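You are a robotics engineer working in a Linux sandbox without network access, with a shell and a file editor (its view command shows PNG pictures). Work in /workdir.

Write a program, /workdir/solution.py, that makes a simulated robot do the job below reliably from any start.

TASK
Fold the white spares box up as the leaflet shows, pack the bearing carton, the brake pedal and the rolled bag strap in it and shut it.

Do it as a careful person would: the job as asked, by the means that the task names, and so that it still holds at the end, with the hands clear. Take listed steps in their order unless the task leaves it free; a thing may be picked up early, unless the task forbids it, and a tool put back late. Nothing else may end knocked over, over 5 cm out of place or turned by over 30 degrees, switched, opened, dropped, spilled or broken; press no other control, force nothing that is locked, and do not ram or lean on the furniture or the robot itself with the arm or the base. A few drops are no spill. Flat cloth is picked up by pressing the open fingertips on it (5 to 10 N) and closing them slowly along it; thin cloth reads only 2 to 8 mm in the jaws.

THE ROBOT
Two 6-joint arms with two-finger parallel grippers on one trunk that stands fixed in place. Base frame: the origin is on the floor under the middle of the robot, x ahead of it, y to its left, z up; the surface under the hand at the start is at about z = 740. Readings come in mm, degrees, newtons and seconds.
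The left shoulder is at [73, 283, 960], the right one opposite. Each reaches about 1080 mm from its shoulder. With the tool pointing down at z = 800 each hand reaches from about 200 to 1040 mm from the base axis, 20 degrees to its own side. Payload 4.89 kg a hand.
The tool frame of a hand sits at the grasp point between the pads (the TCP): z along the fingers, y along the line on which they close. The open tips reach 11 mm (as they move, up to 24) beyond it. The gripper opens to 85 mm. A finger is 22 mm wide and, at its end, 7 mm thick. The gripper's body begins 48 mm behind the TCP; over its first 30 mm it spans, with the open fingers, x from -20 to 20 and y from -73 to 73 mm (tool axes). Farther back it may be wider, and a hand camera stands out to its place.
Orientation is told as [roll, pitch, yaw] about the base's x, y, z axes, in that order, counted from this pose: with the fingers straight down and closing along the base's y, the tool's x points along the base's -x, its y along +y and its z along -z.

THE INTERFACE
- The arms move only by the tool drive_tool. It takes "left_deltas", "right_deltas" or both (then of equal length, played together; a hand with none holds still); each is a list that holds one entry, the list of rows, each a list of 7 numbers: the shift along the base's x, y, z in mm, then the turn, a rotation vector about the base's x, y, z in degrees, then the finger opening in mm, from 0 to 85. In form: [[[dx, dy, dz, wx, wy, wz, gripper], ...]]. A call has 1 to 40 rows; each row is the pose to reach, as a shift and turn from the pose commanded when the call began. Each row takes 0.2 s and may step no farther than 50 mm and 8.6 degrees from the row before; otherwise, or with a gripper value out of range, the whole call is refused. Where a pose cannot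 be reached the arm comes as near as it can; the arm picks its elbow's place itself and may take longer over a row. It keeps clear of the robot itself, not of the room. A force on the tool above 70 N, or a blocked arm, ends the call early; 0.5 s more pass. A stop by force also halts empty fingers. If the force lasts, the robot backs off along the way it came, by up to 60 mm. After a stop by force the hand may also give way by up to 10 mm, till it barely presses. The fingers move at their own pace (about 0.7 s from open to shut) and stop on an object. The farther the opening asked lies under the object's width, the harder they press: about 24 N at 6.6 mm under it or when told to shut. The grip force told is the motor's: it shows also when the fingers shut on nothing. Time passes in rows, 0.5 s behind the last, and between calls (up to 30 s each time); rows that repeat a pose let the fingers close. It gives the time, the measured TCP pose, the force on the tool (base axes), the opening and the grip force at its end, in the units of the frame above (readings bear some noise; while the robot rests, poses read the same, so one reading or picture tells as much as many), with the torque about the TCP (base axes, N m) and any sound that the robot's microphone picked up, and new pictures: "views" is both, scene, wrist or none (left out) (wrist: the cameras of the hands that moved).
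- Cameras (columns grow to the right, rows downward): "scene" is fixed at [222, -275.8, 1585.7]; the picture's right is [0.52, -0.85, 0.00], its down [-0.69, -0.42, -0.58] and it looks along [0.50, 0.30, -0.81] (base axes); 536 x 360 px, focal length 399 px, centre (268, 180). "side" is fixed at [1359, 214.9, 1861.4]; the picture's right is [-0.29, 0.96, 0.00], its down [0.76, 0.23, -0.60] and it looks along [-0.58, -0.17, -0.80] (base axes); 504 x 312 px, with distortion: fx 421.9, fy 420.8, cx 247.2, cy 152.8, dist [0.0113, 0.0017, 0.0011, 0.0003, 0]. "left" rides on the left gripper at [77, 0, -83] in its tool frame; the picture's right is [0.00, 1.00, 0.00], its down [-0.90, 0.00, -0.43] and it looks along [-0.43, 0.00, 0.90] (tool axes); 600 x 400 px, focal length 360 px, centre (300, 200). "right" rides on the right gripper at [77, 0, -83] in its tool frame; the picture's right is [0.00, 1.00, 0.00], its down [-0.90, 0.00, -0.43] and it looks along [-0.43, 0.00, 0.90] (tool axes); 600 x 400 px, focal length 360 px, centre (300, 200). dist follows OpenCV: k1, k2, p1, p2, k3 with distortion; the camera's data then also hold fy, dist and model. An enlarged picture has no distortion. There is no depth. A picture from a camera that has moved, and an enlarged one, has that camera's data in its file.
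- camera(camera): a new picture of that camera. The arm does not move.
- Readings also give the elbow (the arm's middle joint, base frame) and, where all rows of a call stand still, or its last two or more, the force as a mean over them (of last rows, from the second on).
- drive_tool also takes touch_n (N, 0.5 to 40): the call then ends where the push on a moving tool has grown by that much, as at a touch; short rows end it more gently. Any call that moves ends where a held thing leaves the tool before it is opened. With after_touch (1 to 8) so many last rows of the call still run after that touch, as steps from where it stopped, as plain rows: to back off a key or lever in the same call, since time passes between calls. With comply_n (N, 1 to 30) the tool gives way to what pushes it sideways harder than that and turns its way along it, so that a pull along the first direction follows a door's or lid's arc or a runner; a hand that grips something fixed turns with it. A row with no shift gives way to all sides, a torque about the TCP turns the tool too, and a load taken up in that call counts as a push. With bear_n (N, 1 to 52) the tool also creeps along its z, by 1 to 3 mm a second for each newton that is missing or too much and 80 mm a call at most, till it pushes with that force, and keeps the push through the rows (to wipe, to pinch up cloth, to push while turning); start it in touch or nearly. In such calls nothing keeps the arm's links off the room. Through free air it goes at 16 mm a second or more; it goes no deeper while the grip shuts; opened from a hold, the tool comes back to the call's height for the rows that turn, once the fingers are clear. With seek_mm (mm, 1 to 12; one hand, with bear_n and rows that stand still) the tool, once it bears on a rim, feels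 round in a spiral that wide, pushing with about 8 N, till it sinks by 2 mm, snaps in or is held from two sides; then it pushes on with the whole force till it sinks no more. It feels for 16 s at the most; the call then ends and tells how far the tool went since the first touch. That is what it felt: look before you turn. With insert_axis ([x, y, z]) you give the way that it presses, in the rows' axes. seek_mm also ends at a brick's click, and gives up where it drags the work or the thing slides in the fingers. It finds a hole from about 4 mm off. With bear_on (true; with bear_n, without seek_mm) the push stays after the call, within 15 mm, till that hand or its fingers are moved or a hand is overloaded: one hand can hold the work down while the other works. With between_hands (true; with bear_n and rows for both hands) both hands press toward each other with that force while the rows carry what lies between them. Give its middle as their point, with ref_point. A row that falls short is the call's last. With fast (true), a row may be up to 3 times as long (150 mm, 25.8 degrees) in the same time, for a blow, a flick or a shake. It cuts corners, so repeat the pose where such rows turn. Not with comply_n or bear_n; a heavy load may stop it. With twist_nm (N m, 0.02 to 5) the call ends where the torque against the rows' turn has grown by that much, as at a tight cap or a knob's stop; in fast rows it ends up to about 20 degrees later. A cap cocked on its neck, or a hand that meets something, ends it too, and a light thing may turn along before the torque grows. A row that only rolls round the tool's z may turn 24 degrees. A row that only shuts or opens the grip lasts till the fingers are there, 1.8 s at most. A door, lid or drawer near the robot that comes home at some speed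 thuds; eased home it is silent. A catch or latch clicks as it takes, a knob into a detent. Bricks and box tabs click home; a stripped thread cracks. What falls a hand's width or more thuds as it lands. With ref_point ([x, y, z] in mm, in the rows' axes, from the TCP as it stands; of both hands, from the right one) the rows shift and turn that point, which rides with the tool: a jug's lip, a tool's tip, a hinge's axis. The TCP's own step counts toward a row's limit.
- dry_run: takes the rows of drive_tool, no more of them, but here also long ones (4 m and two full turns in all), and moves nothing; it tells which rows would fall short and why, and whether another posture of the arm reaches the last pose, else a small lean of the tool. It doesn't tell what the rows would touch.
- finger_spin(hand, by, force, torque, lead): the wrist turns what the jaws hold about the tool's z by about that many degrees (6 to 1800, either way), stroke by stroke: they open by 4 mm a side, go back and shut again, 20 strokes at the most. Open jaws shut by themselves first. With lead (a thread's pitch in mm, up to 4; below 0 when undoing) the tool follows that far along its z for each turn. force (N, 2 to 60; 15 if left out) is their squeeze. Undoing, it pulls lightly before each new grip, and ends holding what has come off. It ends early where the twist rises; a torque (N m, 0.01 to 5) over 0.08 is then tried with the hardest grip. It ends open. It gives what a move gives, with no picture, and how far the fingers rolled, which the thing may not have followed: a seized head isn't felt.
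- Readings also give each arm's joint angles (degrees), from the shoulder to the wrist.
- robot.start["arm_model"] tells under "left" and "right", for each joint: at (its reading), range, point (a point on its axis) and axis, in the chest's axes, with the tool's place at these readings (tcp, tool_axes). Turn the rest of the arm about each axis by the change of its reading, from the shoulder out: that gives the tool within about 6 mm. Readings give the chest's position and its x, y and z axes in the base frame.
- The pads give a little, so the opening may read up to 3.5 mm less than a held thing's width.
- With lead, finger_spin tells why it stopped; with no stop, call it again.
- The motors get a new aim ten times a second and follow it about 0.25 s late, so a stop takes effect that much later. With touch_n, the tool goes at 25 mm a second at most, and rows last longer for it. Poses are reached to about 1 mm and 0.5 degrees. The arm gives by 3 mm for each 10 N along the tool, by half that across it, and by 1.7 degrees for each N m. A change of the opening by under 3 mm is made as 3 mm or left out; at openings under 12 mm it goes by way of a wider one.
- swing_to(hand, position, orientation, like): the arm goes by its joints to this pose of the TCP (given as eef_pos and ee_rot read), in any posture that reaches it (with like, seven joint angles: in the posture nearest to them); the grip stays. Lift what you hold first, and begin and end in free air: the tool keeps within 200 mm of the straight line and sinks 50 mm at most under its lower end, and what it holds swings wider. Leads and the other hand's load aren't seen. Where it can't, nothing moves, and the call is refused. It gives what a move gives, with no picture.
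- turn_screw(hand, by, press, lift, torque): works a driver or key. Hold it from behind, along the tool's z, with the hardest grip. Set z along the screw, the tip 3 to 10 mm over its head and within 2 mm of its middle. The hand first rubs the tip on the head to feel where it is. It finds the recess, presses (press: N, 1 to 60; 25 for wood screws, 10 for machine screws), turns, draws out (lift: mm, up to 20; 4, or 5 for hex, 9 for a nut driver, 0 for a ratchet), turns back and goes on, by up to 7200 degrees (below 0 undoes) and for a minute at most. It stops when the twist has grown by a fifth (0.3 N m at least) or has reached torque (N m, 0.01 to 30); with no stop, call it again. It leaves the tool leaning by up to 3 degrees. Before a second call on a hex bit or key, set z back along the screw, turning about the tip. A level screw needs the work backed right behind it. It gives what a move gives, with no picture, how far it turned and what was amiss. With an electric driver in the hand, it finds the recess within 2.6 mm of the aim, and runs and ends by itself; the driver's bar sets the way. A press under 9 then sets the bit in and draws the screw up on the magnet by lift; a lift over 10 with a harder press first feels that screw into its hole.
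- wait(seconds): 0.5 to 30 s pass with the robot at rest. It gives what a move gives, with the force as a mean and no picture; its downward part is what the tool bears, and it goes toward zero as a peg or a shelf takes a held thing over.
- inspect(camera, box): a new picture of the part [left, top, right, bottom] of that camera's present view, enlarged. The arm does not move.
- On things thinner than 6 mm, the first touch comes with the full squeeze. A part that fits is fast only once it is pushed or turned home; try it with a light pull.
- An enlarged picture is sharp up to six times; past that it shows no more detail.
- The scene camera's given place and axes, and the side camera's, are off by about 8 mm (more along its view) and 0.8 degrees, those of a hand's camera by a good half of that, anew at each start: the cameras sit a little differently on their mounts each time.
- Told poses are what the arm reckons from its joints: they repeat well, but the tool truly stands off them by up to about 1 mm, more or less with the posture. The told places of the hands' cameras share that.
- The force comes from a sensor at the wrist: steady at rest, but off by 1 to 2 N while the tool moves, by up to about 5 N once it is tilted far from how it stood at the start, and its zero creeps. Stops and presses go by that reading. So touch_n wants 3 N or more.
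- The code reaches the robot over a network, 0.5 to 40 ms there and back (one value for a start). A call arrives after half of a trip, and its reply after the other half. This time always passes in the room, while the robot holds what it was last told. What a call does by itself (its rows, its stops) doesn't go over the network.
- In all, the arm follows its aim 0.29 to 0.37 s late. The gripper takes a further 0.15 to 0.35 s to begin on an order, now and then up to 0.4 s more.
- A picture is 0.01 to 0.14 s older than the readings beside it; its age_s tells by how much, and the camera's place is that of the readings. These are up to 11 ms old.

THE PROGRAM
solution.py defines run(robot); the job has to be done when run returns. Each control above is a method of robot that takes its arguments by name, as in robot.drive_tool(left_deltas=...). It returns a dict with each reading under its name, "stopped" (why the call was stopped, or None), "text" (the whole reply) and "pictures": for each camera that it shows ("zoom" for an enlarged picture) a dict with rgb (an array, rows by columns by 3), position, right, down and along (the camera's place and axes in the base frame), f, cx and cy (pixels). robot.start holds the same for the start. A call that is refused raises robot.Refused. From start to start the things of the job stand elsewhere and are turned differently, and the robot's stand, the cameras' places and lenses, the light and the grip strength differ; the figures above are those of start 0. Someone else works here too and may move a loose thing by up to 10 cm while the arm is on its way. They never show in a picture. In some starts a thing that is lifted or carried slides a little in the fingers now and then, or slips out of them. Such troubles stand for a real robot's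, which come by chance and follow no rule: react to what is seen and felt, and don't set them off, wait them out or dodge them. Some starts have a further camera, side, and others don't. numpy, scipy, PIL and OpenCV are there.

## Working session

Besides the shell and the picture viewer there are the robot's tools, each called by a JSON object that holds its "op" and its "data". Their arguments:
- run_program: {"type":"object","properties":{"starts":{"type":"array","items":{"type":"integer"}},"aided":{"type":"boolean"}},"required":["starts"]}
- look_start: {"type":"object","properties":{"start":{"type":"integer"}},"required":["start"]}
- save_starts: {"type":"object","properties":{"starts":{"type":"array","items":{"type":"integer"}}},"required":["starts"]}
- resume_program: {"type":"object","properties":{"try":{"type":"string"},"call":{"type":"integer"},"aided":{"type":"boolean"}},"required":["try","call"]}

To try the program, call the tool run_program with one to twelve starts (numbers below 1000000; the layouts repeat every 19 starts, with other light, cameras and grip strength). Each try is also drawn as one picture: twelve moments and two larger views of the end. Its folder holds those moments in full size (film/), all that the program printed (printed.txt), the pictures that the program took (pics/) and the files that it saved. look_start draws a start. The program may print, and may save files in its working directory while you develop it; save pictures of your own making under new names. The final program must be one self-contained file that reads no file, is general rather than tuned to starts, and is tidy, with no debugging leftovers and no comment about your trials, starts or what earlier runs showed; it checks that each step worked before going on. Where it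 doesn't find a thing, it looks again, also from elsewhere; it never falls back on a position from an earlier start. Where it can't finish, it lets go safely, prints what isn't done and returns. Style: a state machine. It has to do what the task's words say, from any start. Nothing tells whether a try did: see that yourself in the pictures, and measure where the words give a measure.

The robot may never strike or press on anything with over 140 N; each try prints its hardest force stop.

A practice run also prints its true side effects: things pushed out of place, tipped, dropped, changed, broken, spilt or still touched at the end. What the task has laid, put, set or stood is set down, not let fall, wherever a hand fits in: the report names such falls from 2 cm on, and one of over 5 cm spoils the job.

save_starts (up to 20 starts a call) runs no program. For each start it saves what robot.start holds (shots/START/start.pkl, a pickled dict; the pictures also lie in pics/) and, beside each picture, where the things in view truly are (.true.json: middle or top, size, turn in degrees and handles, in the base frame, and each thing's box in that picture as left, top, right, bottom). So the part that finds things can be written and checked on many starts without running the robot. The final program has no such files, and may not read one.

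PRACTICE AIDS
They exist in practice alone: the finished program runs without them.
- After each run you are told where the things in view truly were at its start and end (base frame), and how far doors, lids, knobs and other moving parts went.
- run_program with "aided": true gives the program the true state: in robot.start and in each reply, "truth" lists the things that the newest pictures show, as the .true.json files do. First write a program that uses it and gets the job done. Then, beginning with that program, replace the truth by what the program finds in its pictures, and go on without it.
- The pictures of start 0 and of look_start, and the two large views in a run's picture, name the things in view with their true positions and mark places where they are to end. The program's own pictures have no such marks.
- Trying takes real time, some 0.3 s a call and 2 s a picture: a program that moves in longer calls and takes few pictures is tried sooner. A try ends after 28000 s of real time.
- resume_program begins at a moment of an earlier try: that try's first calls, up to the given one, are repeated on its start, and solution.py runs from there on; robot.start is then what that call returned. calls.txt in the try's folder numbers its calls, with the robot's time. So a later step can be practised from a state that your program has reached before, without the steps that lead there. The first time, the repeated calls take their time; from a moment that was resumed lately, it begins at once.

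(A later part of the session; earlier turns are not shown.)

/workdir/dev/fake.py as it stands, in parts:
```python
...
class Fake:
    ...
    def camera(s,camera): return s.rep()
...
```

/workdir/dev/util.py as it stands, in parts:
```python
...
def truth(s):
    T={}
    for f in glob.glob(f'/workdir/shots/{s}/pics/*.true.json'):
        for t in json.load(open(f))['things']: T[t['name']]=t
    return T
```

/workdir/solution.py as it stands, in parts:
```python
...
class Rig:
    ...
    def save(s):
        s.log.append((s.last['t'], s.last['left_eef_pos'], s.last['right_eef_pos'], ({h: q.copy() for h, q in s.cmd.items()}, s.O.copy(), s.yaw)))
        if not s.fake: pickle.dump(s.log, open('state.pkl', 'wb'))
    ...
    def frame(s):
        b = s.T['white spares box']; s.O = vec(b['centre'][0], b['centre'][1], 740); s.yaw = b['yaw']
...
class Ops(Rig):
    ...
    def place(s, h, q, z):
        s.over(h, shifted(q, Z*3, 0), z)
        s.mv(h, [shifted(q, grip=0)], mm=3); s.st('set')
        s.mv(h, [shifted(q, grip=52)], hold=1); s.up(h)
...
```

View /workdir/tmp/m.png

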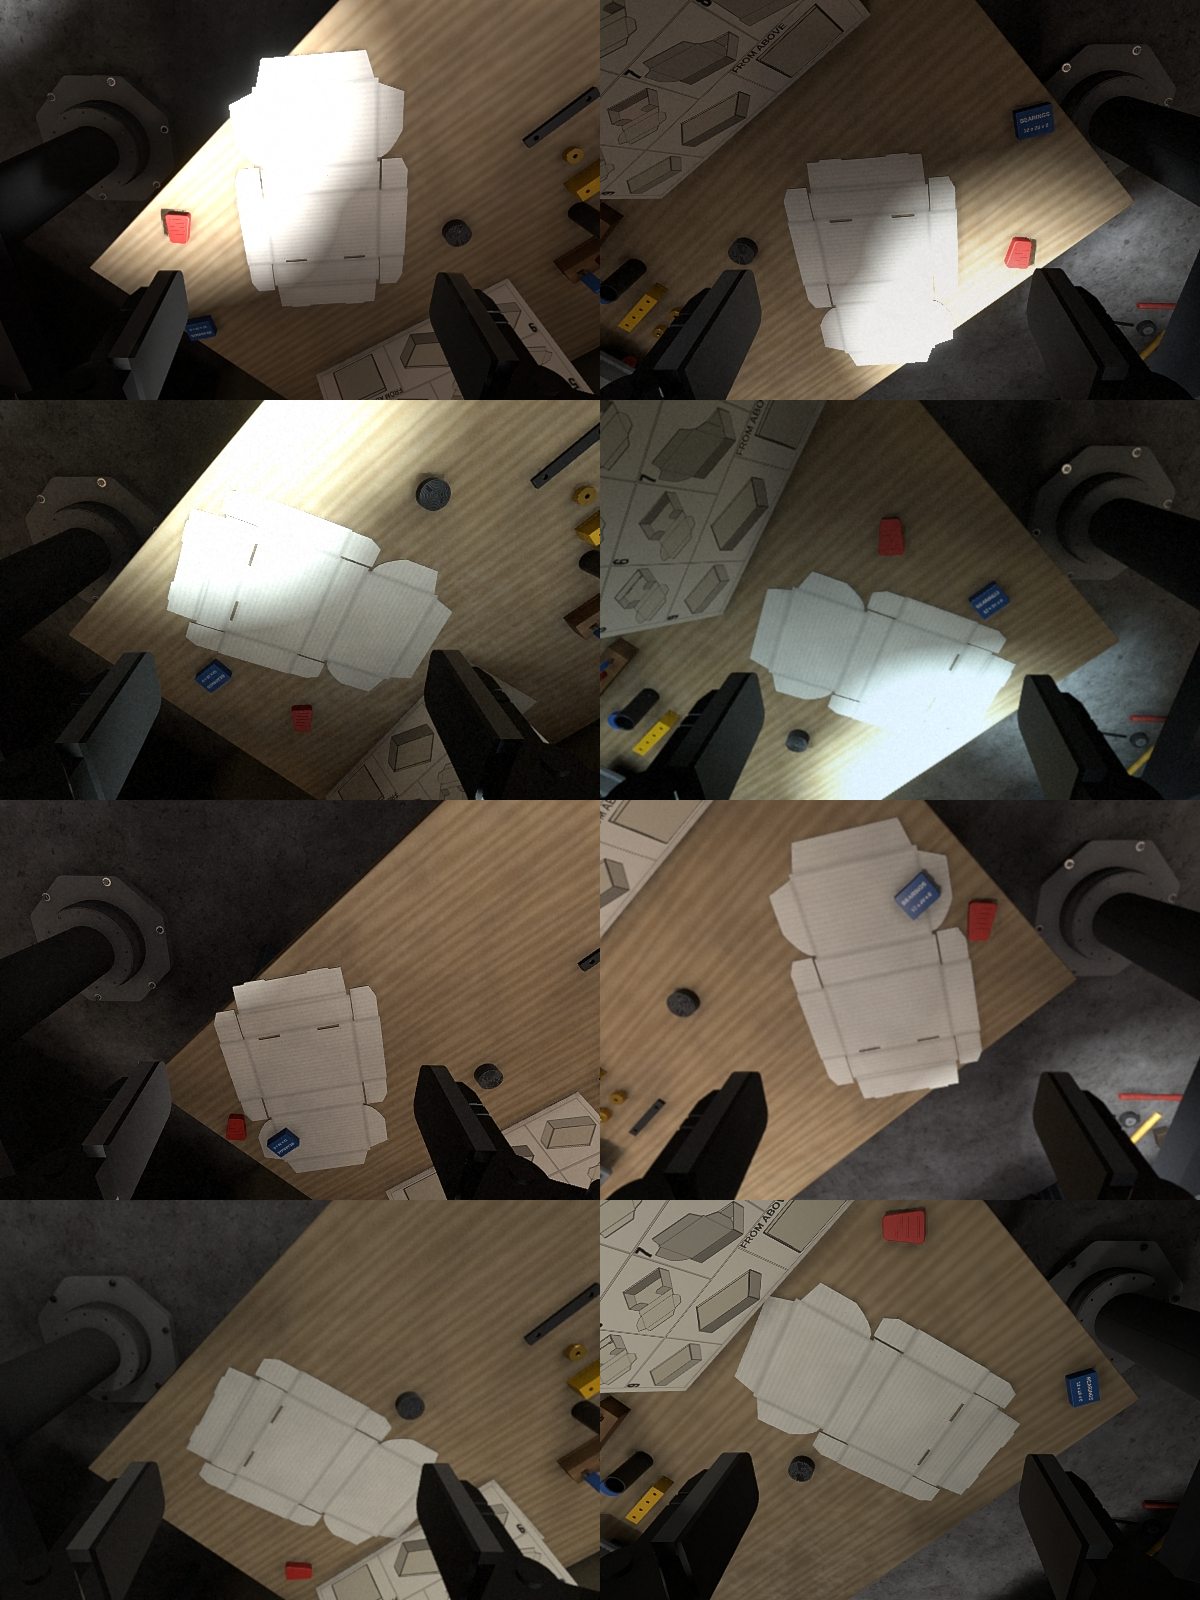

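View /workdir/tmp/m2.png

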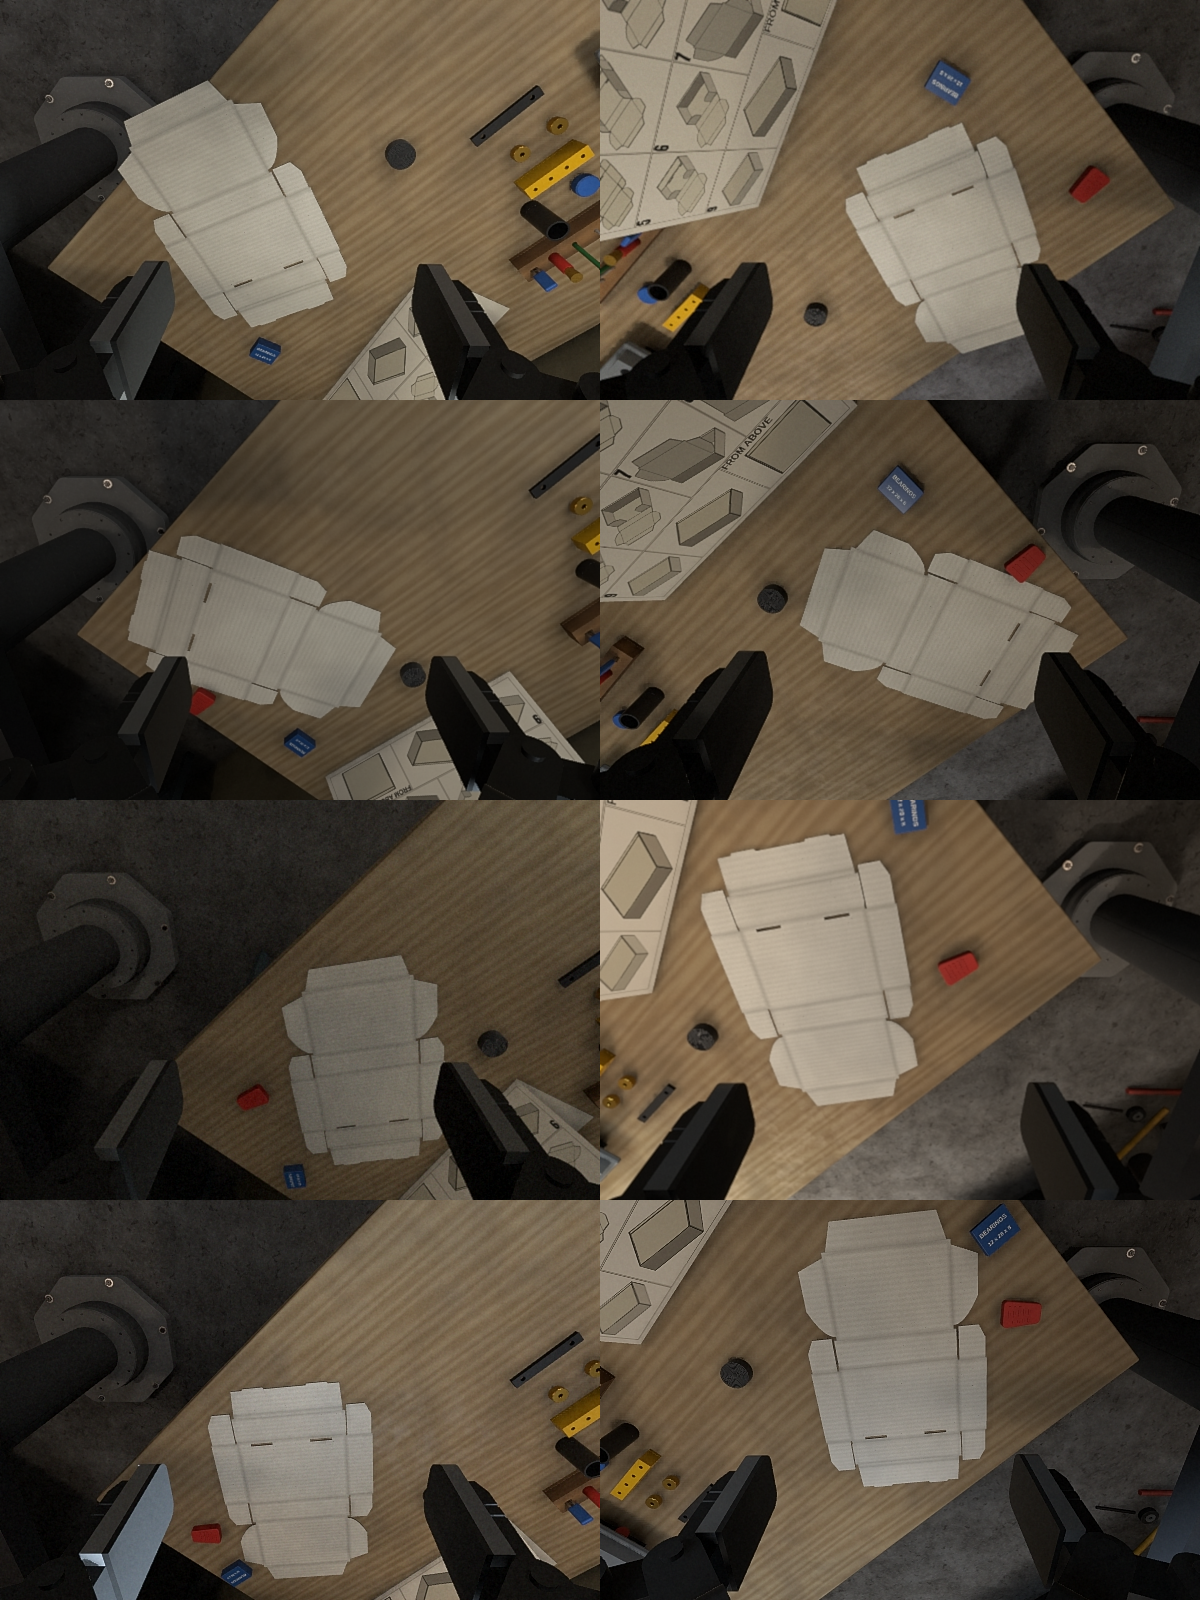

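```bash
cd /workdir; python3 - <<'E'
import sys; sys.path.insert(0,'dev')
from util import *
for s in range(19):
    S=pickle.load(open(f'shots/{s}/start.pkl','rb')); T=truth(s)
    g=lambda n:(T[n]['centre'][:2],T[n]['yaw']) if n in T else None
    f=lambda n:'%4d %4d %4d'%(*T[n]['centre'][:2],T[n]['yaw']) if n in T else '-'*14
    print(s,{c:('D' if 'dist' in p else '')+str(round(p['f'])) for c,p in S['pictures'].items()},T['white spares box']['foot_top_z'][0],'|'.join(f(n) for n in('white spares box','bearing carton','brake pedal','rolled bag strap','box leaflet')),[T[n]['size'] for n in ('white spares box','bearing carton','brake pedal','rolled bag strap')]==[[183,133,3],[50,40,18],[54,39,16],[42,42,19]], np.round(S['left_eef_pos']),np.round(S['right_eef_pos']))
print(S['pictures']['left'].keys())
E
```

```text
0 {'scene': '399', 'right': '360', 'left': '360', 'side': 'D422'} 740.0  601   30   24| 615 -209  -30| 387  -59 -125| 832  202  -61| 899 -247 -117 True [675. 342. 994.] [ 648. -300. 1080.]
1 {'scene': '467', 'right': '360', 'left': '360', 'side': 'D377'} 740.0  728   69 -124| 509  -62 -163| 621 -195   21| 897  262   11|-------------- True [ 668.  347. 1023.] [ 609. -192. 1012.]
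2 {'scene': '362', 'right': '360', 'left': '360', 'side': 'D422'} 740.0  805  -86   10| 666 -287   99| 589  -80   30| 998   41  -83|-------------- True [ 613.  113. 1067.] [ 568. -407. 1007.]
3 {'scene': '494', 'right': '360', 'left': '360', 'side': 'D392'} 740.0  567    6 -114| 497 -271  175| 427 -191 -164| 717  233 -168| 808 -327 -127 True [ 542.  146. 1062.] [ 624. -241. 1065.]
4 {'scene': '379', 'right': '360', 'left': '360', 'side': 'D422'} 740.0  716   69    5| 489 -149 -165| 477   72   86| 936   68 -122|-------------- True [ 614.  351. 1077.] [ 542. -145. 1020.]
5 {'scene': '469', 'right': '360', 'left': '360', 'side': 'D317'} 740.0  597  135  -41| 718  -36   81| 602 -117  123| 786   32  -47| 899  -93 -142 True [ 646.  395. 1071.] [ 609. -173. 1062.]
6 {'scene': '494', 'right': '360', 'left': '360', 'side': 'D422'} 740.0  603   81 -154| 686 -223 -109| 501 -125   -5| 951  100  118|-------------- True [ 500.  253. 1047.] [ 630. -218. 1052.]
7 {'scene': '494', 'right': '360', 'left': '360', 'side': 'D422'} 740.0  749  -16 -148| 550  -53  -99| 575 -135   45|1015  161  -20|-------------- True [ 623.  308. 1054.] [ 700. -248. 1018.]
8 {'scene': '421', 'right': '360', 'left': '360', 'side': 'D422'} 740.0  696  166 -144| 592 -138  -23| 479   74   23| 900  293   65|-------------- True [ 513.  380. 1024.] [ 545. -133. 1039.]
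9 {'scene': '494', 'right': '360', 'left': '360', 'side': 'D350'} 740.0  667   21 -120| 401  -40  109| 677 -262 -179| 852  116  -82| 931 -244 -137 True [ 648.  198. 1038.] [ 648. -248. 1021.]
10 {'scene': '494', 'right': '360', 'left': '360', 'side': 'D422'} 740.0  694   29 -157| 552 -160   98| 460  -19   26| 931   73  -11|-------------- True [687. 326. 988.] [ 526. -194. 1043.]
11 {'scene': '494', 'right': '360', 'left': '360', 'side': 'D422'} 740.0  655  122 -111| 536  -26 -139| 690 -127   92| 870  278 -140|-------------- True [ 526.  365. 1080.] [ 532. -175. 1074.]
12 {'scene': '425', 'right': '360', 'left': '360', 'side': 'D422'} 740.0  554  215 -146| 559 -105  -72| 457  -93  117| 855   65  -36| 902 -187 -145 True [ 682.  351. 1049.] [ 640. -164. 1001.]
13 {'scene': '469', 'right': '360', 'left': '360', 'side': 'D422'} 740.0  696    3 -168| 657 -181 -138| 568 -145  -93|1020  -20  166|-------------- True [ 680.  292. 1070.] [ 660. -358.  974.]
14 {'scene': '458', 'right': '360', 'left': '360', 'side': 'D422'} 740.0  678   57 -137| 587 -126  -16| 458  -20   61| 912  106   23|-------------- True [ 677.  275. 1061.] [ 530. -184. 1042.]
15 {'scene': '436', 'right': '360', 'left': '360', 'side': 'D413'} 740.0  671  -18 -174| 550 -271 -140| 500 -163    2| 925  -73  -31|-------------- True [ 548.  118. 1014.] [ 640. -367. 1015.]
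16 {'scene': '473', 'right': '360', 'left': '360', 'side': 'D422'} 740.0  622   74 -146| 401  -23 -152| 552 -164 -157| 868  133  163|-------------- True [713. 255. 978.] [ 566. -246. 1077.]
17 {'scene': '468', 'right': '360', 'left': '360', 'side': 'D422'} 740.0  570   64 -112| 683 -188  136| 497  -84   48| 883  -22  -46|-------------- True [ 537.  160. 1052.] [ 631. -297. 1013.]
18 {'scene': '357', 'right': '360', 'left': '360', 'side': 'D348'} 740.0  688   56  -23| 713 -238  116| 504  -80   68|1054  123 -110|-------------- True [ 586.  254. 1041.] [ 592. -325. 1025.]
dict_keys(['position', 'right', 'down', 'along', 'f', 'cx', 'cy', 'age_s', 'rgb'])
```

```bash
mkdir -p /workdir/src; cd /workdir
cat > src/p1_basics.py <<'E'
"""Folds the white spares box as its leaflet shows, packs the three spares in it and shuts it.

Lengths are in mm, angles in degrees and forces in N. Everything is found with the two hand cameras.
"""
import itertools

import cv2
import numpy as np
from scipy import ndimage
from scipy.spatial.transform import Rotation

TABLE_Z = 740.0
HANDS = ("left", "right")
OTHER = {"left": "right", "right": "left"}
X, Y, Z = np.eye(3)


class Trouble(Exception):
    """A step did not go as it should."""


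# ---------------------------------------------------------------- geometry

def vec(*values):
    return np.array(values, float)


def sin(angle):
    return np.sin(np.radians(angle))


def cos(angle):
    return np.cos(np.radians(angle))


def heading(angle):
    return vec(cos(angle), sin(angle), 0)


def bearing(v):
    return np.degrees(np.arctan2(v[1], v[0]))


def wrap(angle, period=360):
    return (angle + period / 2) % period - period / 2


def length(v):
    return np.linalg.norm(v, axis=-1)


def unit(v):
    return v / np.maximum(length(v), 1e-9)[..., None]


def turn(rotation_vector):
    return cv2.Rodrigues(np.radians(rotation_vector))[0]


def put(place, points):
    """Base-frame positions of points given in the frame of a place (x, y, yaw) on the table."""
    return points @ turn(Z * place[2]).T + (place[0], place[1], TABLE_Z)


def seen_from(place, points):
    """The reverse of put."""
    return (points - vec(place[0], place[1], TABLE_Z)) @ turn(Z * place[2])


# ---------------------------------------------------------------- hand poses
# A pose is [x, y, z of the shut fingertips, bearing of the hand camera, lean x, lean y, opening].

TIP = 23.8
DOWN = np.diag([-1.0, 1.0, -1.0])
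FINGERTIP = np.array([(side * x, y, rise) for side in (1, -1) for x, y, rise in
                      ((8, 0, 0), (8, 6, 0), (11, 6, 3), (7, 11, 6.5), (7, 12.5, 11))])


def pose(point, camera, toward=0, lean=0, opening=0):
    return vec(*point, camera, lean * cos(toward), lean * sin(toward), opening)


def tool_axes(q):
    return turn(vec(-q[5], q[4], 0)) @ turn(Z * (q[3] - 180)) @ DOWN


def tcp(q):
    return q[:3] - TIP * tool_axes(q)[:, 2]


def placed(place, q):
    """The base-frame pose for one given in the frame of a place."""
    return vec(*put(place, q[:3]), q[3] + place[2], *(turn(Z * place[2])[:2, :2] @ q[4:6]), q[6])


def unplaced(place, q):
    return vec(*seen_from(place, q[:3]), q[3] - place[2], *(q[4:6] @ turn(Z * place[2])[:2, :2]), q[6])


def shifted(q, shift=(0, 0, 0), opening=None):
    return vec(*(q[:3] + shift), *q[3:6], q[6] if opening is None else opening)


def at_height(q, z):
    return shifted(q, Z * (z - q[2]))


def drawn_back(q, distance):
    return shifted(q, -tool_axes(q)[:, 2] * distance)


def tip_rise(opening):
    """How far the fingertips draw back as they open."""
    return 56.7 - np.sqrt(57 ** 2 - (opening / 2 - 6.3) ** 2)


def foremost(q, direction):
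    """Offset of the point of the fingertips that lies farthest along a direction."""
    points = np.vstack([FINGERTIP * (1, side, -1) + (0, side * q[6] / 2, -tip_rise(q[6]))
                        for side in (1, -1)]) @ tool_axes(q).T
    weights = np.exp((points @ direction - max(points @ direction)) / 0.2)
    return weights @ points / weights.sum()


def touching(q, direction):
    """Shifts a pose so that the fingertips, coming along a direction, just touch its point."""
    return shifted(q, -foremost(q, direction))


def standing(q, z):
    """Shifts a pose so that the lowest point of the fingertips is at height z."""
    return at_height(q, z - foremost(q, -Z)[2])


def by_pad(q, direction):
    """Shifts an open pose so that the tip of the pad that faces along a direction is at its point."""
    axes = tool_axes(q)
    return shifted(q, axes[:, 1] * np.sign(axes[:, 1] @ direction) * q[6] / 2 + axes[:, 2] * tip_rise(q[6]))


def viewing(target, height, camera, tilt=25.6):
    """The pose in which the hand camera looks at a point from that height above it."""
    q = pose((0, 0, 0), camera, camera + 180, 25.6 - tilt, 85)
    along = tool_axes(q) @ vec(-0.43, 0, 0.9)
    return shifted(q, target + along * height / along[2] - tool_axes(q) @ vec(77, 0, -83 - TIP))


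def arm_joints(hand, q):
    """Three wrist points and the elbow for a base-frame pose, and the reach that is left."""
    side = 1 if hand == "left" else -1
    shoulder, up = vec(60, 420 * side, 960), -tool_axes(q)[:, 2]
    flange = q[:3] + 266 * up
    span = flange - shoulder
    out = heading(bearing(span) + side * (90 + np.degrees(np.arcsin(min(1, 134 / length(span[:2]))))))
    wrist = flange - 100 * unit(np.cross(out * side, up))
    forearm_end = wrist + 127 * out
    span = forearm_end - shoulder + 7 * out
    along = min(425, (span @ span + 425 ** 2 - 392 ** 2) / (2 * length(span)))
    elbow = shoulder - 7 * out + along * unit(span) + np.sqrt(425 ** 2 - along ** 2) * np.cross(unit(span), out * side)
    return flange, wrist, forearm_end, elbow, 817 - length(span)


def arm_balls(hand, q):
    """The hand and its arm as rows of x, y, z, radius."""
    flange, wrist, forearm_end, elbow, _ = arm_joints(hand, q)
    half = q[6] / 2
    finger = ((half + 2, 8, 11), (half + 2, 28, 12), (half + 12, 52, 17), (max(half, 20) + 16, 72, 19), (44, 90, 19))
    gripper = np.array([(0, side * y, -rise, radius) for side in (1, -1) for y, rise, radius in finger]
                       + [(0, 0, -95, 30), (0, 0, -140, 40), (78, 0, -122, 30), (48, 0, -128, 20), (-42, 0, -124, 18)])
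    links = ((flange - 0.4 * (flange - q[:3]), flange + 0.08 * (flange - q[:3]), 5),
             (flange, wrist + 0.2 * (wrist - flange), 5),
             (wrist, forearm_end + 0.15 * (forearm_end - wrist), 5),
             (forearm_end, elbow, 10))
    return np.vstack([np.c_[q[:3] + gripper[:, :3] @ tool_axes(q).T, gripper[:, 3]]]
                     + [np.c_[np.linspace(a, b, n), np.full(n, 42)] for a, b, n in links])


def gap(balls, others):
    return (length(balls[:, None, :3] - others[:, :3]) - balls[:, 3:] - others[:, 3]).min()

E
cat > src/p2_box.py <<'E'

# ---------------------------------------------------------------- the box
# Box frame: the origin is under the middle of the base, y points to the lid and x to the right side.

CARD = 3.0
SIDE_X, SIDE_HEIGHT = 91.4, 45.3
EAR_Y = 63.3
WALL_Y, WALL_HEIGHT, WALL_TOP = 66.6, 45.1, 6.6
LID_DEPTH, FLAP_DEPTH = 122.9, 37.0
WING_X, WING_DEPTH = 86.8, 37.2
LID_Y = WALL_Y + WALL_HEIGHT
FLAP_Y = LID_Y + LID_DEPTH
SIDE_NAME = {1: "right", -1: "left"}


class Panel:
    """A convex piece of the flat blank; its outline begins and ends on the crease to its parent."""

    def __init__(self, parent, outline):
        self.parent = parent
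        self.corners = np.c_[np.array(outline, float), np.full(len(outline), CARD / 2)]
        middle = self.corners.mean(0)
        self.edges = np.roll(self.corners, -1, 0) - self.corners
        outward = unit(np.cross(self.edges, Z))
        self.outward = outward * np.sign(((self.corners - middle) * outward).sum(1))[:, None]
        self.axis = np.cross(Z, self.outward[-1])
        self.normals = np.vstack([self.outward, Z, -Z])
        self.offsets = np.r_[(self.outward * self.corners).sum(1), CARD, 0]
        shares = [(np.arange(n) + 0.5) / n for n in np.maximum(1, (length(self.edges) / 6).astype(int))]
        edge = np.concatenate([np.full(len(share), i) for i, share in enumerate(shares)])
        rim = self.corners[edge] + np.concatenate(shares)[:, None] * self.edges[edge]
        self.rim = np.vstack([rim + Z * CARD / 2, rim - Z * CARD / 2])
        self.rim_way = np.tile(unit(self.edges)[edge], (2, 1))

    def covers(self, points):
        return (points @ self.normals.T < self.offsets).all(-1)


def make_panels():
    def both_halves(*half):
        return list(half) + [(-x, y) for x, y in half[::-1]]

    top_y = -LID_Y - WALL_TOP
    panels = {
        "base": Panel(None, both_halves((SIDE_X, -WALL_Y), (SIDE_X, WALL_Y))),
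        "front wall": Panel("base", both_halves((92.9, -WALL_Y), (92.9, -LID_Y))),
        "wall top": Panel("front wall", both_halves((86.8, -LID_Y), (86.8, top_y))),
        "inner wall": Panel("wall top", both_halves((86.8, top_y), (86.8, -162))),
        "back wall": Panel("base", both_halves((92.9, WALL_Y), (92.9, LID_Y))),
        "lid": Panel("back wall", both_halves((WING_X, LID_Y), (WING_X, FLAP_Y))),
        "flap": Panel("lid", both_halves((82, FLAP_Y), (82, 253), (71, FLAP_Y + FLAP_DEPTH))),
    }
    one_side = {
        "side": ("base", [(SIDE_X, -EAR_Y), (136.7, -EAR_Y), (136.7, EAR_Y), (SIDE_X, EAR_Y)]),
        "front ear": ("{} side", [(135, -EAR_Y), (135, -102), (125, -122.3), (94.4, -122.3), (94.4, -EAR_Y)]),
        "back ear": ("{} side", [(135, EAR_Y), (135, 97), (125, 116.1), (94.4, 116.1), (94.4, EAR_Y)]),
        "wing": ("lid", [(WING_X, 117), (103, 123), (115, 139), (124, 159), (124, 214), (WING_X, 228)]),
    }
    for (sign, side), (name, (parent, outline)) in itertools.product(SIDE_NAME.items(), one_side.items()):
        panels[f"{side} {name}"] = Panel(parent.format(side), [(sign * x, y) for x, y in outline])
    for panel in panels.values():
        beyond = panel.corners + panel.edges / 2 + panel.outward / 2
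        creased = np.any([other.covers(beyond) for other in panels.values()], 0)
        panel.white = np.r_[creased, True, True]
    return panels


PANELS = make_panels()


class Box:
    """Where the box is, how far each crease is folded and which panel lies on the table."""

    def __init__(self, place, folds=(), lying="base"):
        self.place = vec(*place)
        self.folds = {**dict.fromkeys(PANELS, 0.0), **dict(folds)}
        self.lying = lying

    def but(self, folds=(), place=None):
        return Box(self.place if place is None else place, {**self.folds, **dict(folds)}, self.lying)

    def frames(self):
        """For each panel, the rotation and shift that carry it from the flat blank to the base frame."""
        frames = {"base": (np.eye(3), np.zeros(3))}
        for name, panel in list(PANELS.items())[1:]:
            rotation, shift = frames[panel.parent]
            folded = rotation @ turn(panel.axis * self.folds[name])
            frames[name] = folded, shift + (rotation - folded) @ panel.corners[0]
        rotation, shift = frames[self.lying]
        down = turn(Z * self.place[2]) @ rotation.T
        return {name: (down @ r, down @ (s - shift) + put(self.place, np.zeros(3))) for name, (r, s) in frames.items()}

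    def points(self, part="rim"):
        """The panels' rim points, or their corners, in the base frame."""
        return np.vstack([getattr(PANELS[name], part) @ r.T + s for name, (r, s) in self.frames().items()])

    def rim_ways(self):
        return np.vstack([PANELS[name].rim_way @ r.T for name, (r, _) in self.frames().items()])

    def shows_white(self, eye, rays):
        """For each ray from the eye: does it first meet a white face, not a cut edge or the table?"""
        depth, white = np.full(len(rays), np.inf), np.zeros(len(rays), bool)
        for name, (rotation, shift) in self.frames().items():
            panel = PANELS[name]
            slope = panel.normals @ rotation.T @ rays.T + 1e-12
            reach = (panel.offsets - panel.normals @ rotation.T @ (eye - shift))[:, None] / slope
            entries = np.where(slope < 0, reach, 0)
            entry = entries.max(0)
            hit = (entry < np.where(slope > 0, reach, np.inf).min(0)) & (entry < depth)
            depth[hit], white[hit] = entry[hit], panel.white[entries[:, hit].argmax(0)]
        return white


RIM_OWNER = np.concatenate([[name] * len(panel.rim) for name, panel in PANELS.items()])

E
cat > dev/t1.py <<'E'
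import sys, pickle
sys.path.insert(0,'/workdir/dev')
from util import mosaic
for f in ('p1_basics','p2_box'): exec(open(f'/workdir/src/{f}.py').read())
from PIL import Image
P,T,T0=pickle.load(open('runs/027_start15/survey.pkl','rb'))
Image.fromarray(np.vstack([np.hstack([P[i]['rgb'] for i in r]) for r in ((2,3,4),(6,7,8),(5,9,10))])).resize((1500,1000)).save('tmp/m.png')
E
python3 dev/t1.py
```

```text
(no output)
```

View /workdir/tmp/m.png

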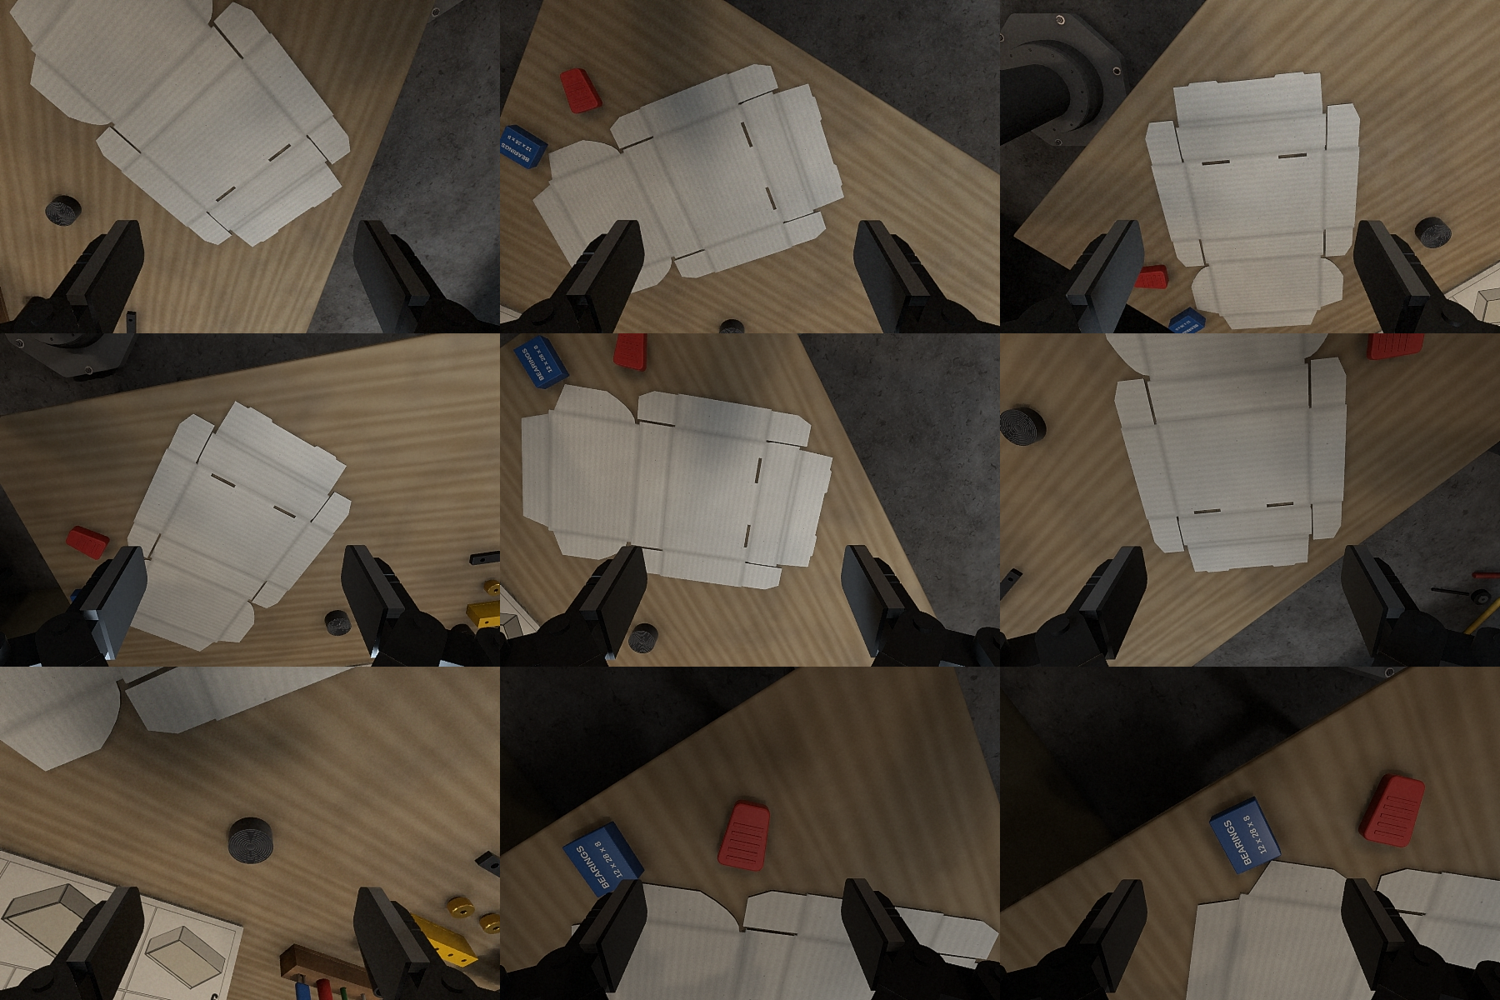

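```bash
cd /workdir; cat > src/p3_vision.py <<'E'

# ---------------------------------------------------------------- pictures

class View:
    """A picture of a hand camera. The mount is that camera's shift and turn from its told place."""

    def __init__(self, picture, hand, mount, balls):
        self.hand, self.mount, self.focal = hand, mount, picture["f"]
        self.centre = vec(picture["cx"], picture["cy"]) - 0.5
        self.told_eye = vec(*picture["position"])
        self.told_axes = np.array([picture["right"], picture["down"], picture["along"]]).T
        rgb = picture["rgb"]
        if "dist" in picture:
            lens = np.array([[self.focal, 0, self.centre[0]], [0, picture["fy"], self.centre[1]], [0, 0, 1]])
            plain = np.array([[self.focal, 0, self.centre[0]], [0, self.focal, self.centre[1]], [0, 0, 1]])
            rgb = cv2.undistort(rgb, lens, vec(*picture["dist"]), None, plain)
        self.rgb = cv2.GaussianBlur(rgb.astype(np.float32), (0, 0), 0.7)
        self.logs = np.log(self.rgb + 6)
        self.whiteness = self.logs[..., 2] - 0.4 * self.logs[..., 0]
        rows, columns = rgb.shape[:2]
        rays = self.rays(np.dstack(np.meshgrid(np.arange(2, columns, 4), np.arange(2, rows, 4))))
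        offsets = balls[:, :3] - self.eye
        ahead = np.sqrt(np.maximum(0, length(offsets) ** 2 - (balls[:, 3] + 4) ** 2))
        in_front = (offsets @ self.axes[:, 2] > 20) & (ahead > 0)
        hidden = (rays @ offsets[in_front].T > ahead[in_front]).any(-1)
        self.open = cv2.resize((~hidden).astype(np.float32), (columns, rows))

    @property
    def eye(self):
        return self.told_eye + self.told_axes @ self.mount[:3]

    @property
    def axes(self):
        return self.told_axes @ turn(self.mount[3:])

    def project(self, points):
        local = (points - self.eye) @ self.axes
        return self.centre + self.focal * local[..., :2] / np.maximum(local[..., 2:], 1)

    def rays(self, pixels):
        plane = (pixels - self.centre) / self.focal
        return unit(np.concatenate([plane, np.ones_like(plane[..., :1])], -1)) @ self.axes.T

    def sees(self, pixels):
        return sample(self.open, pixels) > 0.99


def sample(image, pixels):
    """The image at pixels (any shape by 2), 0 outside it."""
    count = pixels.size // 2
    grid = np.zeros((count // 1024 + 1, 1024, 2), np.float32)
    grid.reshape(-1, 2)[:count] = pixels.reshape(-1, 2)
    values = cv2.remap(image, grid, None, cv2.INTER_LINEAR)
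    return values.reshape(-1, *image.shape[2:])[:count].reshape(*pixels.shape[:-1], *image.shape[2:])


def across(ways):
    return np.stack([ways[..., 1], -ways[..., 0]], -1)


def white_edges(view, box, width=1.2):
    """The rim points at which white should end in the view: numbers, pixels and ways out of the white."""
    points = box.points()
    pixels = view.project(points)
    normals = across(unit(view.project(points + box.rim_ways()) - pixels))
    beside = np.vstack([pixels - width * normals, pixels + width * normals])
    before, behind = box.shows_white(view.eye, view.rays(beside)).reshape(2, -1)
    numbers = np.flatnonzero(before != behind)
    return numbers, pixels[numbers], (normals * np.where(before, 1, -1)[:, None])[numbers]


def find_edges(view, pixels, normals, reach):
    """Near each pixel, how far along its normal the whiteness drops, and how clearly (0 to 1)."""
    steps = np.arange(-reach - 1.5, reach + 1.6, 0.5)
    lines = pixels[:, None] + steps[:, None] * normals[:, None]
    profile = np.mean([sample(view.whiteness, lines + k * across(normals)[:, None]) for k in (-2, -1, 0, 1, 2)], 0)
    drop, steps = profile[:, :-4] - profile[:, 4:], steps[2:-2]
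    best = 1 + (drop / (1 + 0.5 * (steps / reach) ** 2))[:, 1:-1].argmax(1)
    low, top, high = (drop[np.arange(len(drop)), best + k] for k in (-1, 0, 1))
    offset = steps[best] + 0.25 * np.clip((high - low) / np.maximum(2 * top - low - high, 1e-6), -2, 2)
    return offset, np.clip((top - 0.04) / 0.12, 0, 1) * view.sees(lines).all(1)


def evidence(view, box, reach=1.5):
    """For each edge point that should show: its panel, and how well the view bears it out (0 to 1)."""
    numbers, pixels, normals = white_edges(view, box)
    seen = view.sees(pixels + 4 * normals) & view.sees(pixels - 4 * normals)
    return RIM_OWNER[numbers[seen]], find_edges(view, pixels[seen], normals[seen], reach)[1]


def fit_box(views, box, creases=(), mounts=(), reaches=(10, 6, 4, 3, 2)):
    """Fits the box's place, the folds of some creases and, in place, some camera mounts to the views."""
    def applied(values):
        for i, mount in enumerate(mounts):
            mount[:] = values[3 + len(creases) + 6 * i:][:6]
        return box.but(zip(creases, values[3:]), values[:3])

    def misses(values):
        points = applied(values).points()
        return np.concatenate([((view.project(points[numbers]) - found) * normals).sum(1)
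                               for view, numbers, found, normals, _ in matches])

    values = np.r_[box.place, [box.folds[name] for name in creases], *mounts]
    expected = np.r_[values[:3 + len(creases)], np.zeros(6 * len(mounts))]
    spread = np.r_[10, 10, 3, [5] * len(creases), [3, 3, 3, 0.4, 0.4, 0.4] * len(mounts)]
    for reach in reaches:
        matches = []
        for view in views:
            numbers, pixels, normals = white_edges(view, applied(values))
            offset, clearness = find_edges(view, pixels, normals, reach)
            matches.append((view, numbers, pixels + offset[:, None] * normals, normals, clearness))
        for _ in range(3):
            miss = misses(values)
            slopes = np.array([misses(values + step) - miss for step in 0.01 * np.eye(len(values))]) / 0.01
            weighted = slopes * np.concatenate([match[4] for match in matches]) / (1 + (3 * miss / reach) ** 2)
            values = values - np.linalg.solve(weighted @ slopes.T + np.diag(spread ** -2),
                                              weighted @ miss + (values - expected) / spread ** 2)
    return applied(values)


def best_shift(view, image, inner, outer, shifts, contrast):
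    """The shift at which the image is most clearly higher at the inner points than at the outer, and its score."""
    pixels = [view.project((points + shifts[:, None]).astype(np.float32)) for points in (inner, outer)]
    step = np.clip((sample(image, pixels[0]) - sample(image, pixels[1])) / contrast, -1, 1)
    scores = (step * (view.sees(pixels[0]) & view.sees(pixels[1]))).mean(1)
    return scores.max(), shifts[scores.argmax()]


def grid(radius, step):
    line = np.arange(-radius, radius + step / 2, step)
    shifts = np.array([(x, y, 0) for x in line for y in line])
    return shifts[length(shifts) < radius + step / 2]


def search_box(view, box, radius, yaws):
    """The box of this shape, within a radius of its place and at one of the yaws, that fits the view best."""
    results = []
    image = cv2.GaussianBlur(view.whiteness, (0, 0), 2)
    for yaw in yaws:
        trial = box.but(place=(*box.place[:2], yaw))
        numbers, pixels, normals = white_edges(view, trial, 6)
        some = np.linspace(0, len(numbers) - 1, 90).astype(int)
        depth = length(trial.points()[numbers[some]] - view.eye)[:, None]
        inner, outer = (view.eye + depth * view.rays(pixels[some] + k * normals[some]) for k in (-6, 6))
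        score, shift = best_shift(view, image, inner, outer, grid(radius, 9), 0.3)
        results.append((score, *(box.place[:2] + shift[:2]), yaw))
    return box.but(place=max(results)[1:])

E
cat > dev/vlib.py <<'E'
import sys, pickle, time, glob
sys.path.insert(0,'/workdir/dev')
import os
for f in sorted(glob.glob('/workdir/src/p*.py')): exec(compile(open(f).read(), f, 'exec'))
from PIL import Image
np.set_printoptions(precision=2, suppress=True, linewidth=200)
def own_pose(p):
    A=np.array([p['right'],p['down'],p['along']]).T
    C=np.array([[0,1,0],unit(vec(-.9,0,-.43)),unit(vec(-.43,0,.9))]).T
    R=A@C.T; t=np.array(p['position'])-R@vec(77,0,-83)
    up=-R[:,2]; lean=unit(up[:2])*np.degrees(np.arccos(up[2])); x=(turn(vec(lean[1],-lean[0],0))@R)[:,0]
    return vec(*(t+TIP*R[:,2]),bearing(x),*lean,85)
def survey(s):
    P,T,T0=pickle.load(open(glob.glob(f'/workdir/runs/027_start{s}/survey.pkl')[0],'rb'))
    M={h:np.zeros(6) for h in HANDS}
    return [View(p,p['hand'],M[p['hand']],arm_balls(p['hand'],own_pose(p))) for p in P],M,T
def draw(v,box=None,k=2,gamma=.7,pts=None):
    im=(np.clip(v.rgb/max(120,np.percentile(v.rgb,99)),0,1)**gamma*255*(.6+.4*v.open[...,None])).astype(np.uint8)
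    im=cv2.resize(im,None,fx=k,fy=k,interpolation=cv2.INTER_CUBIC)
    if box is not None:
        n,px,nr=white_edges(v,box); o,c=find_edges(v,px,nr,1.5); s=v.sees(px)
        for p,cc in zip(px[s],c[s]): cv2.circle(im,tuple(int(x) for x in ((p+.5)*k-.5)*16),20,(0,200,0) if cc>.5 else (255,0,0),-1,cv2.LINE_AA,4)
    if pts is not None:
        for p in v.project(pts): cv2.circle(im,tuple(int(x) for x in ((p+.5)*k-.5)*16),20,(255,255,0),-1,cv2.LINE_AA,4)
    return im
def show(ims,n,name='m'):
    while len(ims)%n: ims.append(ims[0]*0)
    Image.fromarray(np.vstack([np.hstack(ims[i:i+n]) for i in range(0,len(ims),n)])).save(f'/workdir/tmp/{name}.png')
E
cat > dev/t1.py <<'E'
exec(open('/workdir/dev/vlib.py').read())
R={}
for s in (4,11,13,9,0,17,2,15):
    V,M,T=survey(s); b=T['white spares box']; t=time.time()
    B0=search_box(V[1],Box((680,50,0)),240,np.arange(-180,180,4)); t1=time.time()-t
    B=fit_box(V[1:2],B0,reaches=(16,10,6,4))
    C=[V[i] for i in (0,1,2,3,4,6,7,8)]
    B=fit_box(C,B,mounts=list(M.values()),reaches=(16,10,6,4,3,2,2))
    print(s,b['centre'],b['yaw'],B0.place,B.place,M['left'],M['right'],'%.1f %.1f'%(t1,time.time()-t-t1),np.array([evidence(v,B)[1].mean() for v in C]))
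    R[s]=V,M,B,T
pickle.dump({s:(r[1],r[2].place) for s,r in R.items()},open('tmp/cal.pkl','wb'))
from util import mosaic
acc=[]
for s in (15,0,9,17):
    V,M,B,T=R[s]
    g=np.dstack(np.meshgrid(np.arange(-150,150,1/3),np.arange(285,-175,-1/3),3.)); 
    for i in (2,3,4,6,7,8):
        px=V[i].project(put(B.place,g)); w=sample(V[i].open,px)>.99
        a=sample(V[i].logs[...,2],px); a=a-np.median(a[500:1000,300:600][w[500:1000,300:600]]); acc.append(np.where(w,a,np.nan))
a=np.nanmedian(acc,0); im=np.dstack([np.clip(np.exp(np.nan_to_num(a))*220,0,255).astype(np.uint8)]*3).copy()
for p in PANELS.values(): cv2.polylines(im,[np.int32(np.c_[(p.corners[:,0]+150)*3,(285-p.corners[:,1])*3]*16)],True,(255,0,0),1,cv2.LINE_AA,4)
show([im],1)
E
python3 dev/t1.py 2>&1 | tail -20
```

```text
<string>:11: RuntimeWarning: invalid value encountered in arccos
4 [716.0, 69.0, 742.0] 5.0 [719.  71.   4.] [716.37  69.17   5.02] [-3.81 -1.53 -5.78 -0.05  0.13 -0.42] [0.81 1.   6.41 0.25 0.3  0.32] 2.1 0.4 [0.9  0.87 0.98 0.99 0.99 0.99 0.98 0.97]
11 [655.0, 122.0, 741.0] -111.0 [ 665.  125. -112.] [ 654.81  122.48 -110.78] [2.6  5.97 4.33 0.04 0.26 0.35] [ 2.06 -2.46  0.37 -0.08  0.15 -0.5 ] 2.0 0.4 [0.87 0.76 0.95 0.85 0.98 0.94 0.9  0.8 ]
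13 [696.0, 3.0, 741.0] -168.0 [ 692.   -1. -168.] [ 695.58    2.84 -168.22] [ 1.79 -0.77 -4.89  0.02  0.08 -0.6 ] [ 1.4   0.94  6.44 -0.17 -0.16  0.13] 2.1 0.4 [0.99 0.98 0.99 0.99 0.9  0.98 0.97 1.  ]
9 [667.0, 21.0, 741.0] -120.0 [ 674.   17. -120.] [ 667.64   21.29 -119.58] [ 4.99  1.43 -0.49  0.18 -0.46 -0.59] [ 3.08  3.12  4.08 -0.3  -0.3  -0.61] 2.0 0.5 [0.89 0.98 0.95 0.98 0.97 0.96 1.   0.99]
0 [601.0, 30.0, 742.0] 24.0 [611.  35.  24.] [601.38  28.62  24.54] [ 2.74 -0.04 -7.45  0.06 -0.12 -0.7 ] [ 0.79  0.09 -4.74  0.47  0.13 -0.29] 2.1 0.5 [0.99 0.88 0.99 0.99 0.99 1.   0.98 0.95]
17 [570.0, 64.0, 741.0] -112.0 [ 575.   62. -112.] [ 571.12   62.62 -111.62] [ -3.95   1.44 -10.12   0.16   0.37  -0.25] [-2.23  3.75  3.87 -0.06 -0.15 -0.4 ] 2.3 0.5 [0.99 0.94 0.99 0.99 0.97 0.99 1.   0.94]
2 [805.0, -86.0, 742.0] 10.0 [809. -82.  12.] [802.86 -84.81   9.82] [-1.89  0.08 -2.85 -0.13 -0.56 -0.29] [ 3.56 -2.75  5.77 -0.41  0.03  0.42] 2.3 0.5 [0.94 0.99 0.81 0.98 0.98 0.97 0.98 0.99]
15 [671.0, -18.0, 741.0] -174.0 [ 683.  -10. -176.] [ 672.97  -18.04 -174.07] [ 0.92 -0.77  0.65 -0.37 -0.16 -0.36] [  2.21   1.81 -15.45   0.07   0.27  -0.07] 2.2 0.5 [0.99 0.99 0.99 0.98 1.   1.   0.99 1.  ]
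```

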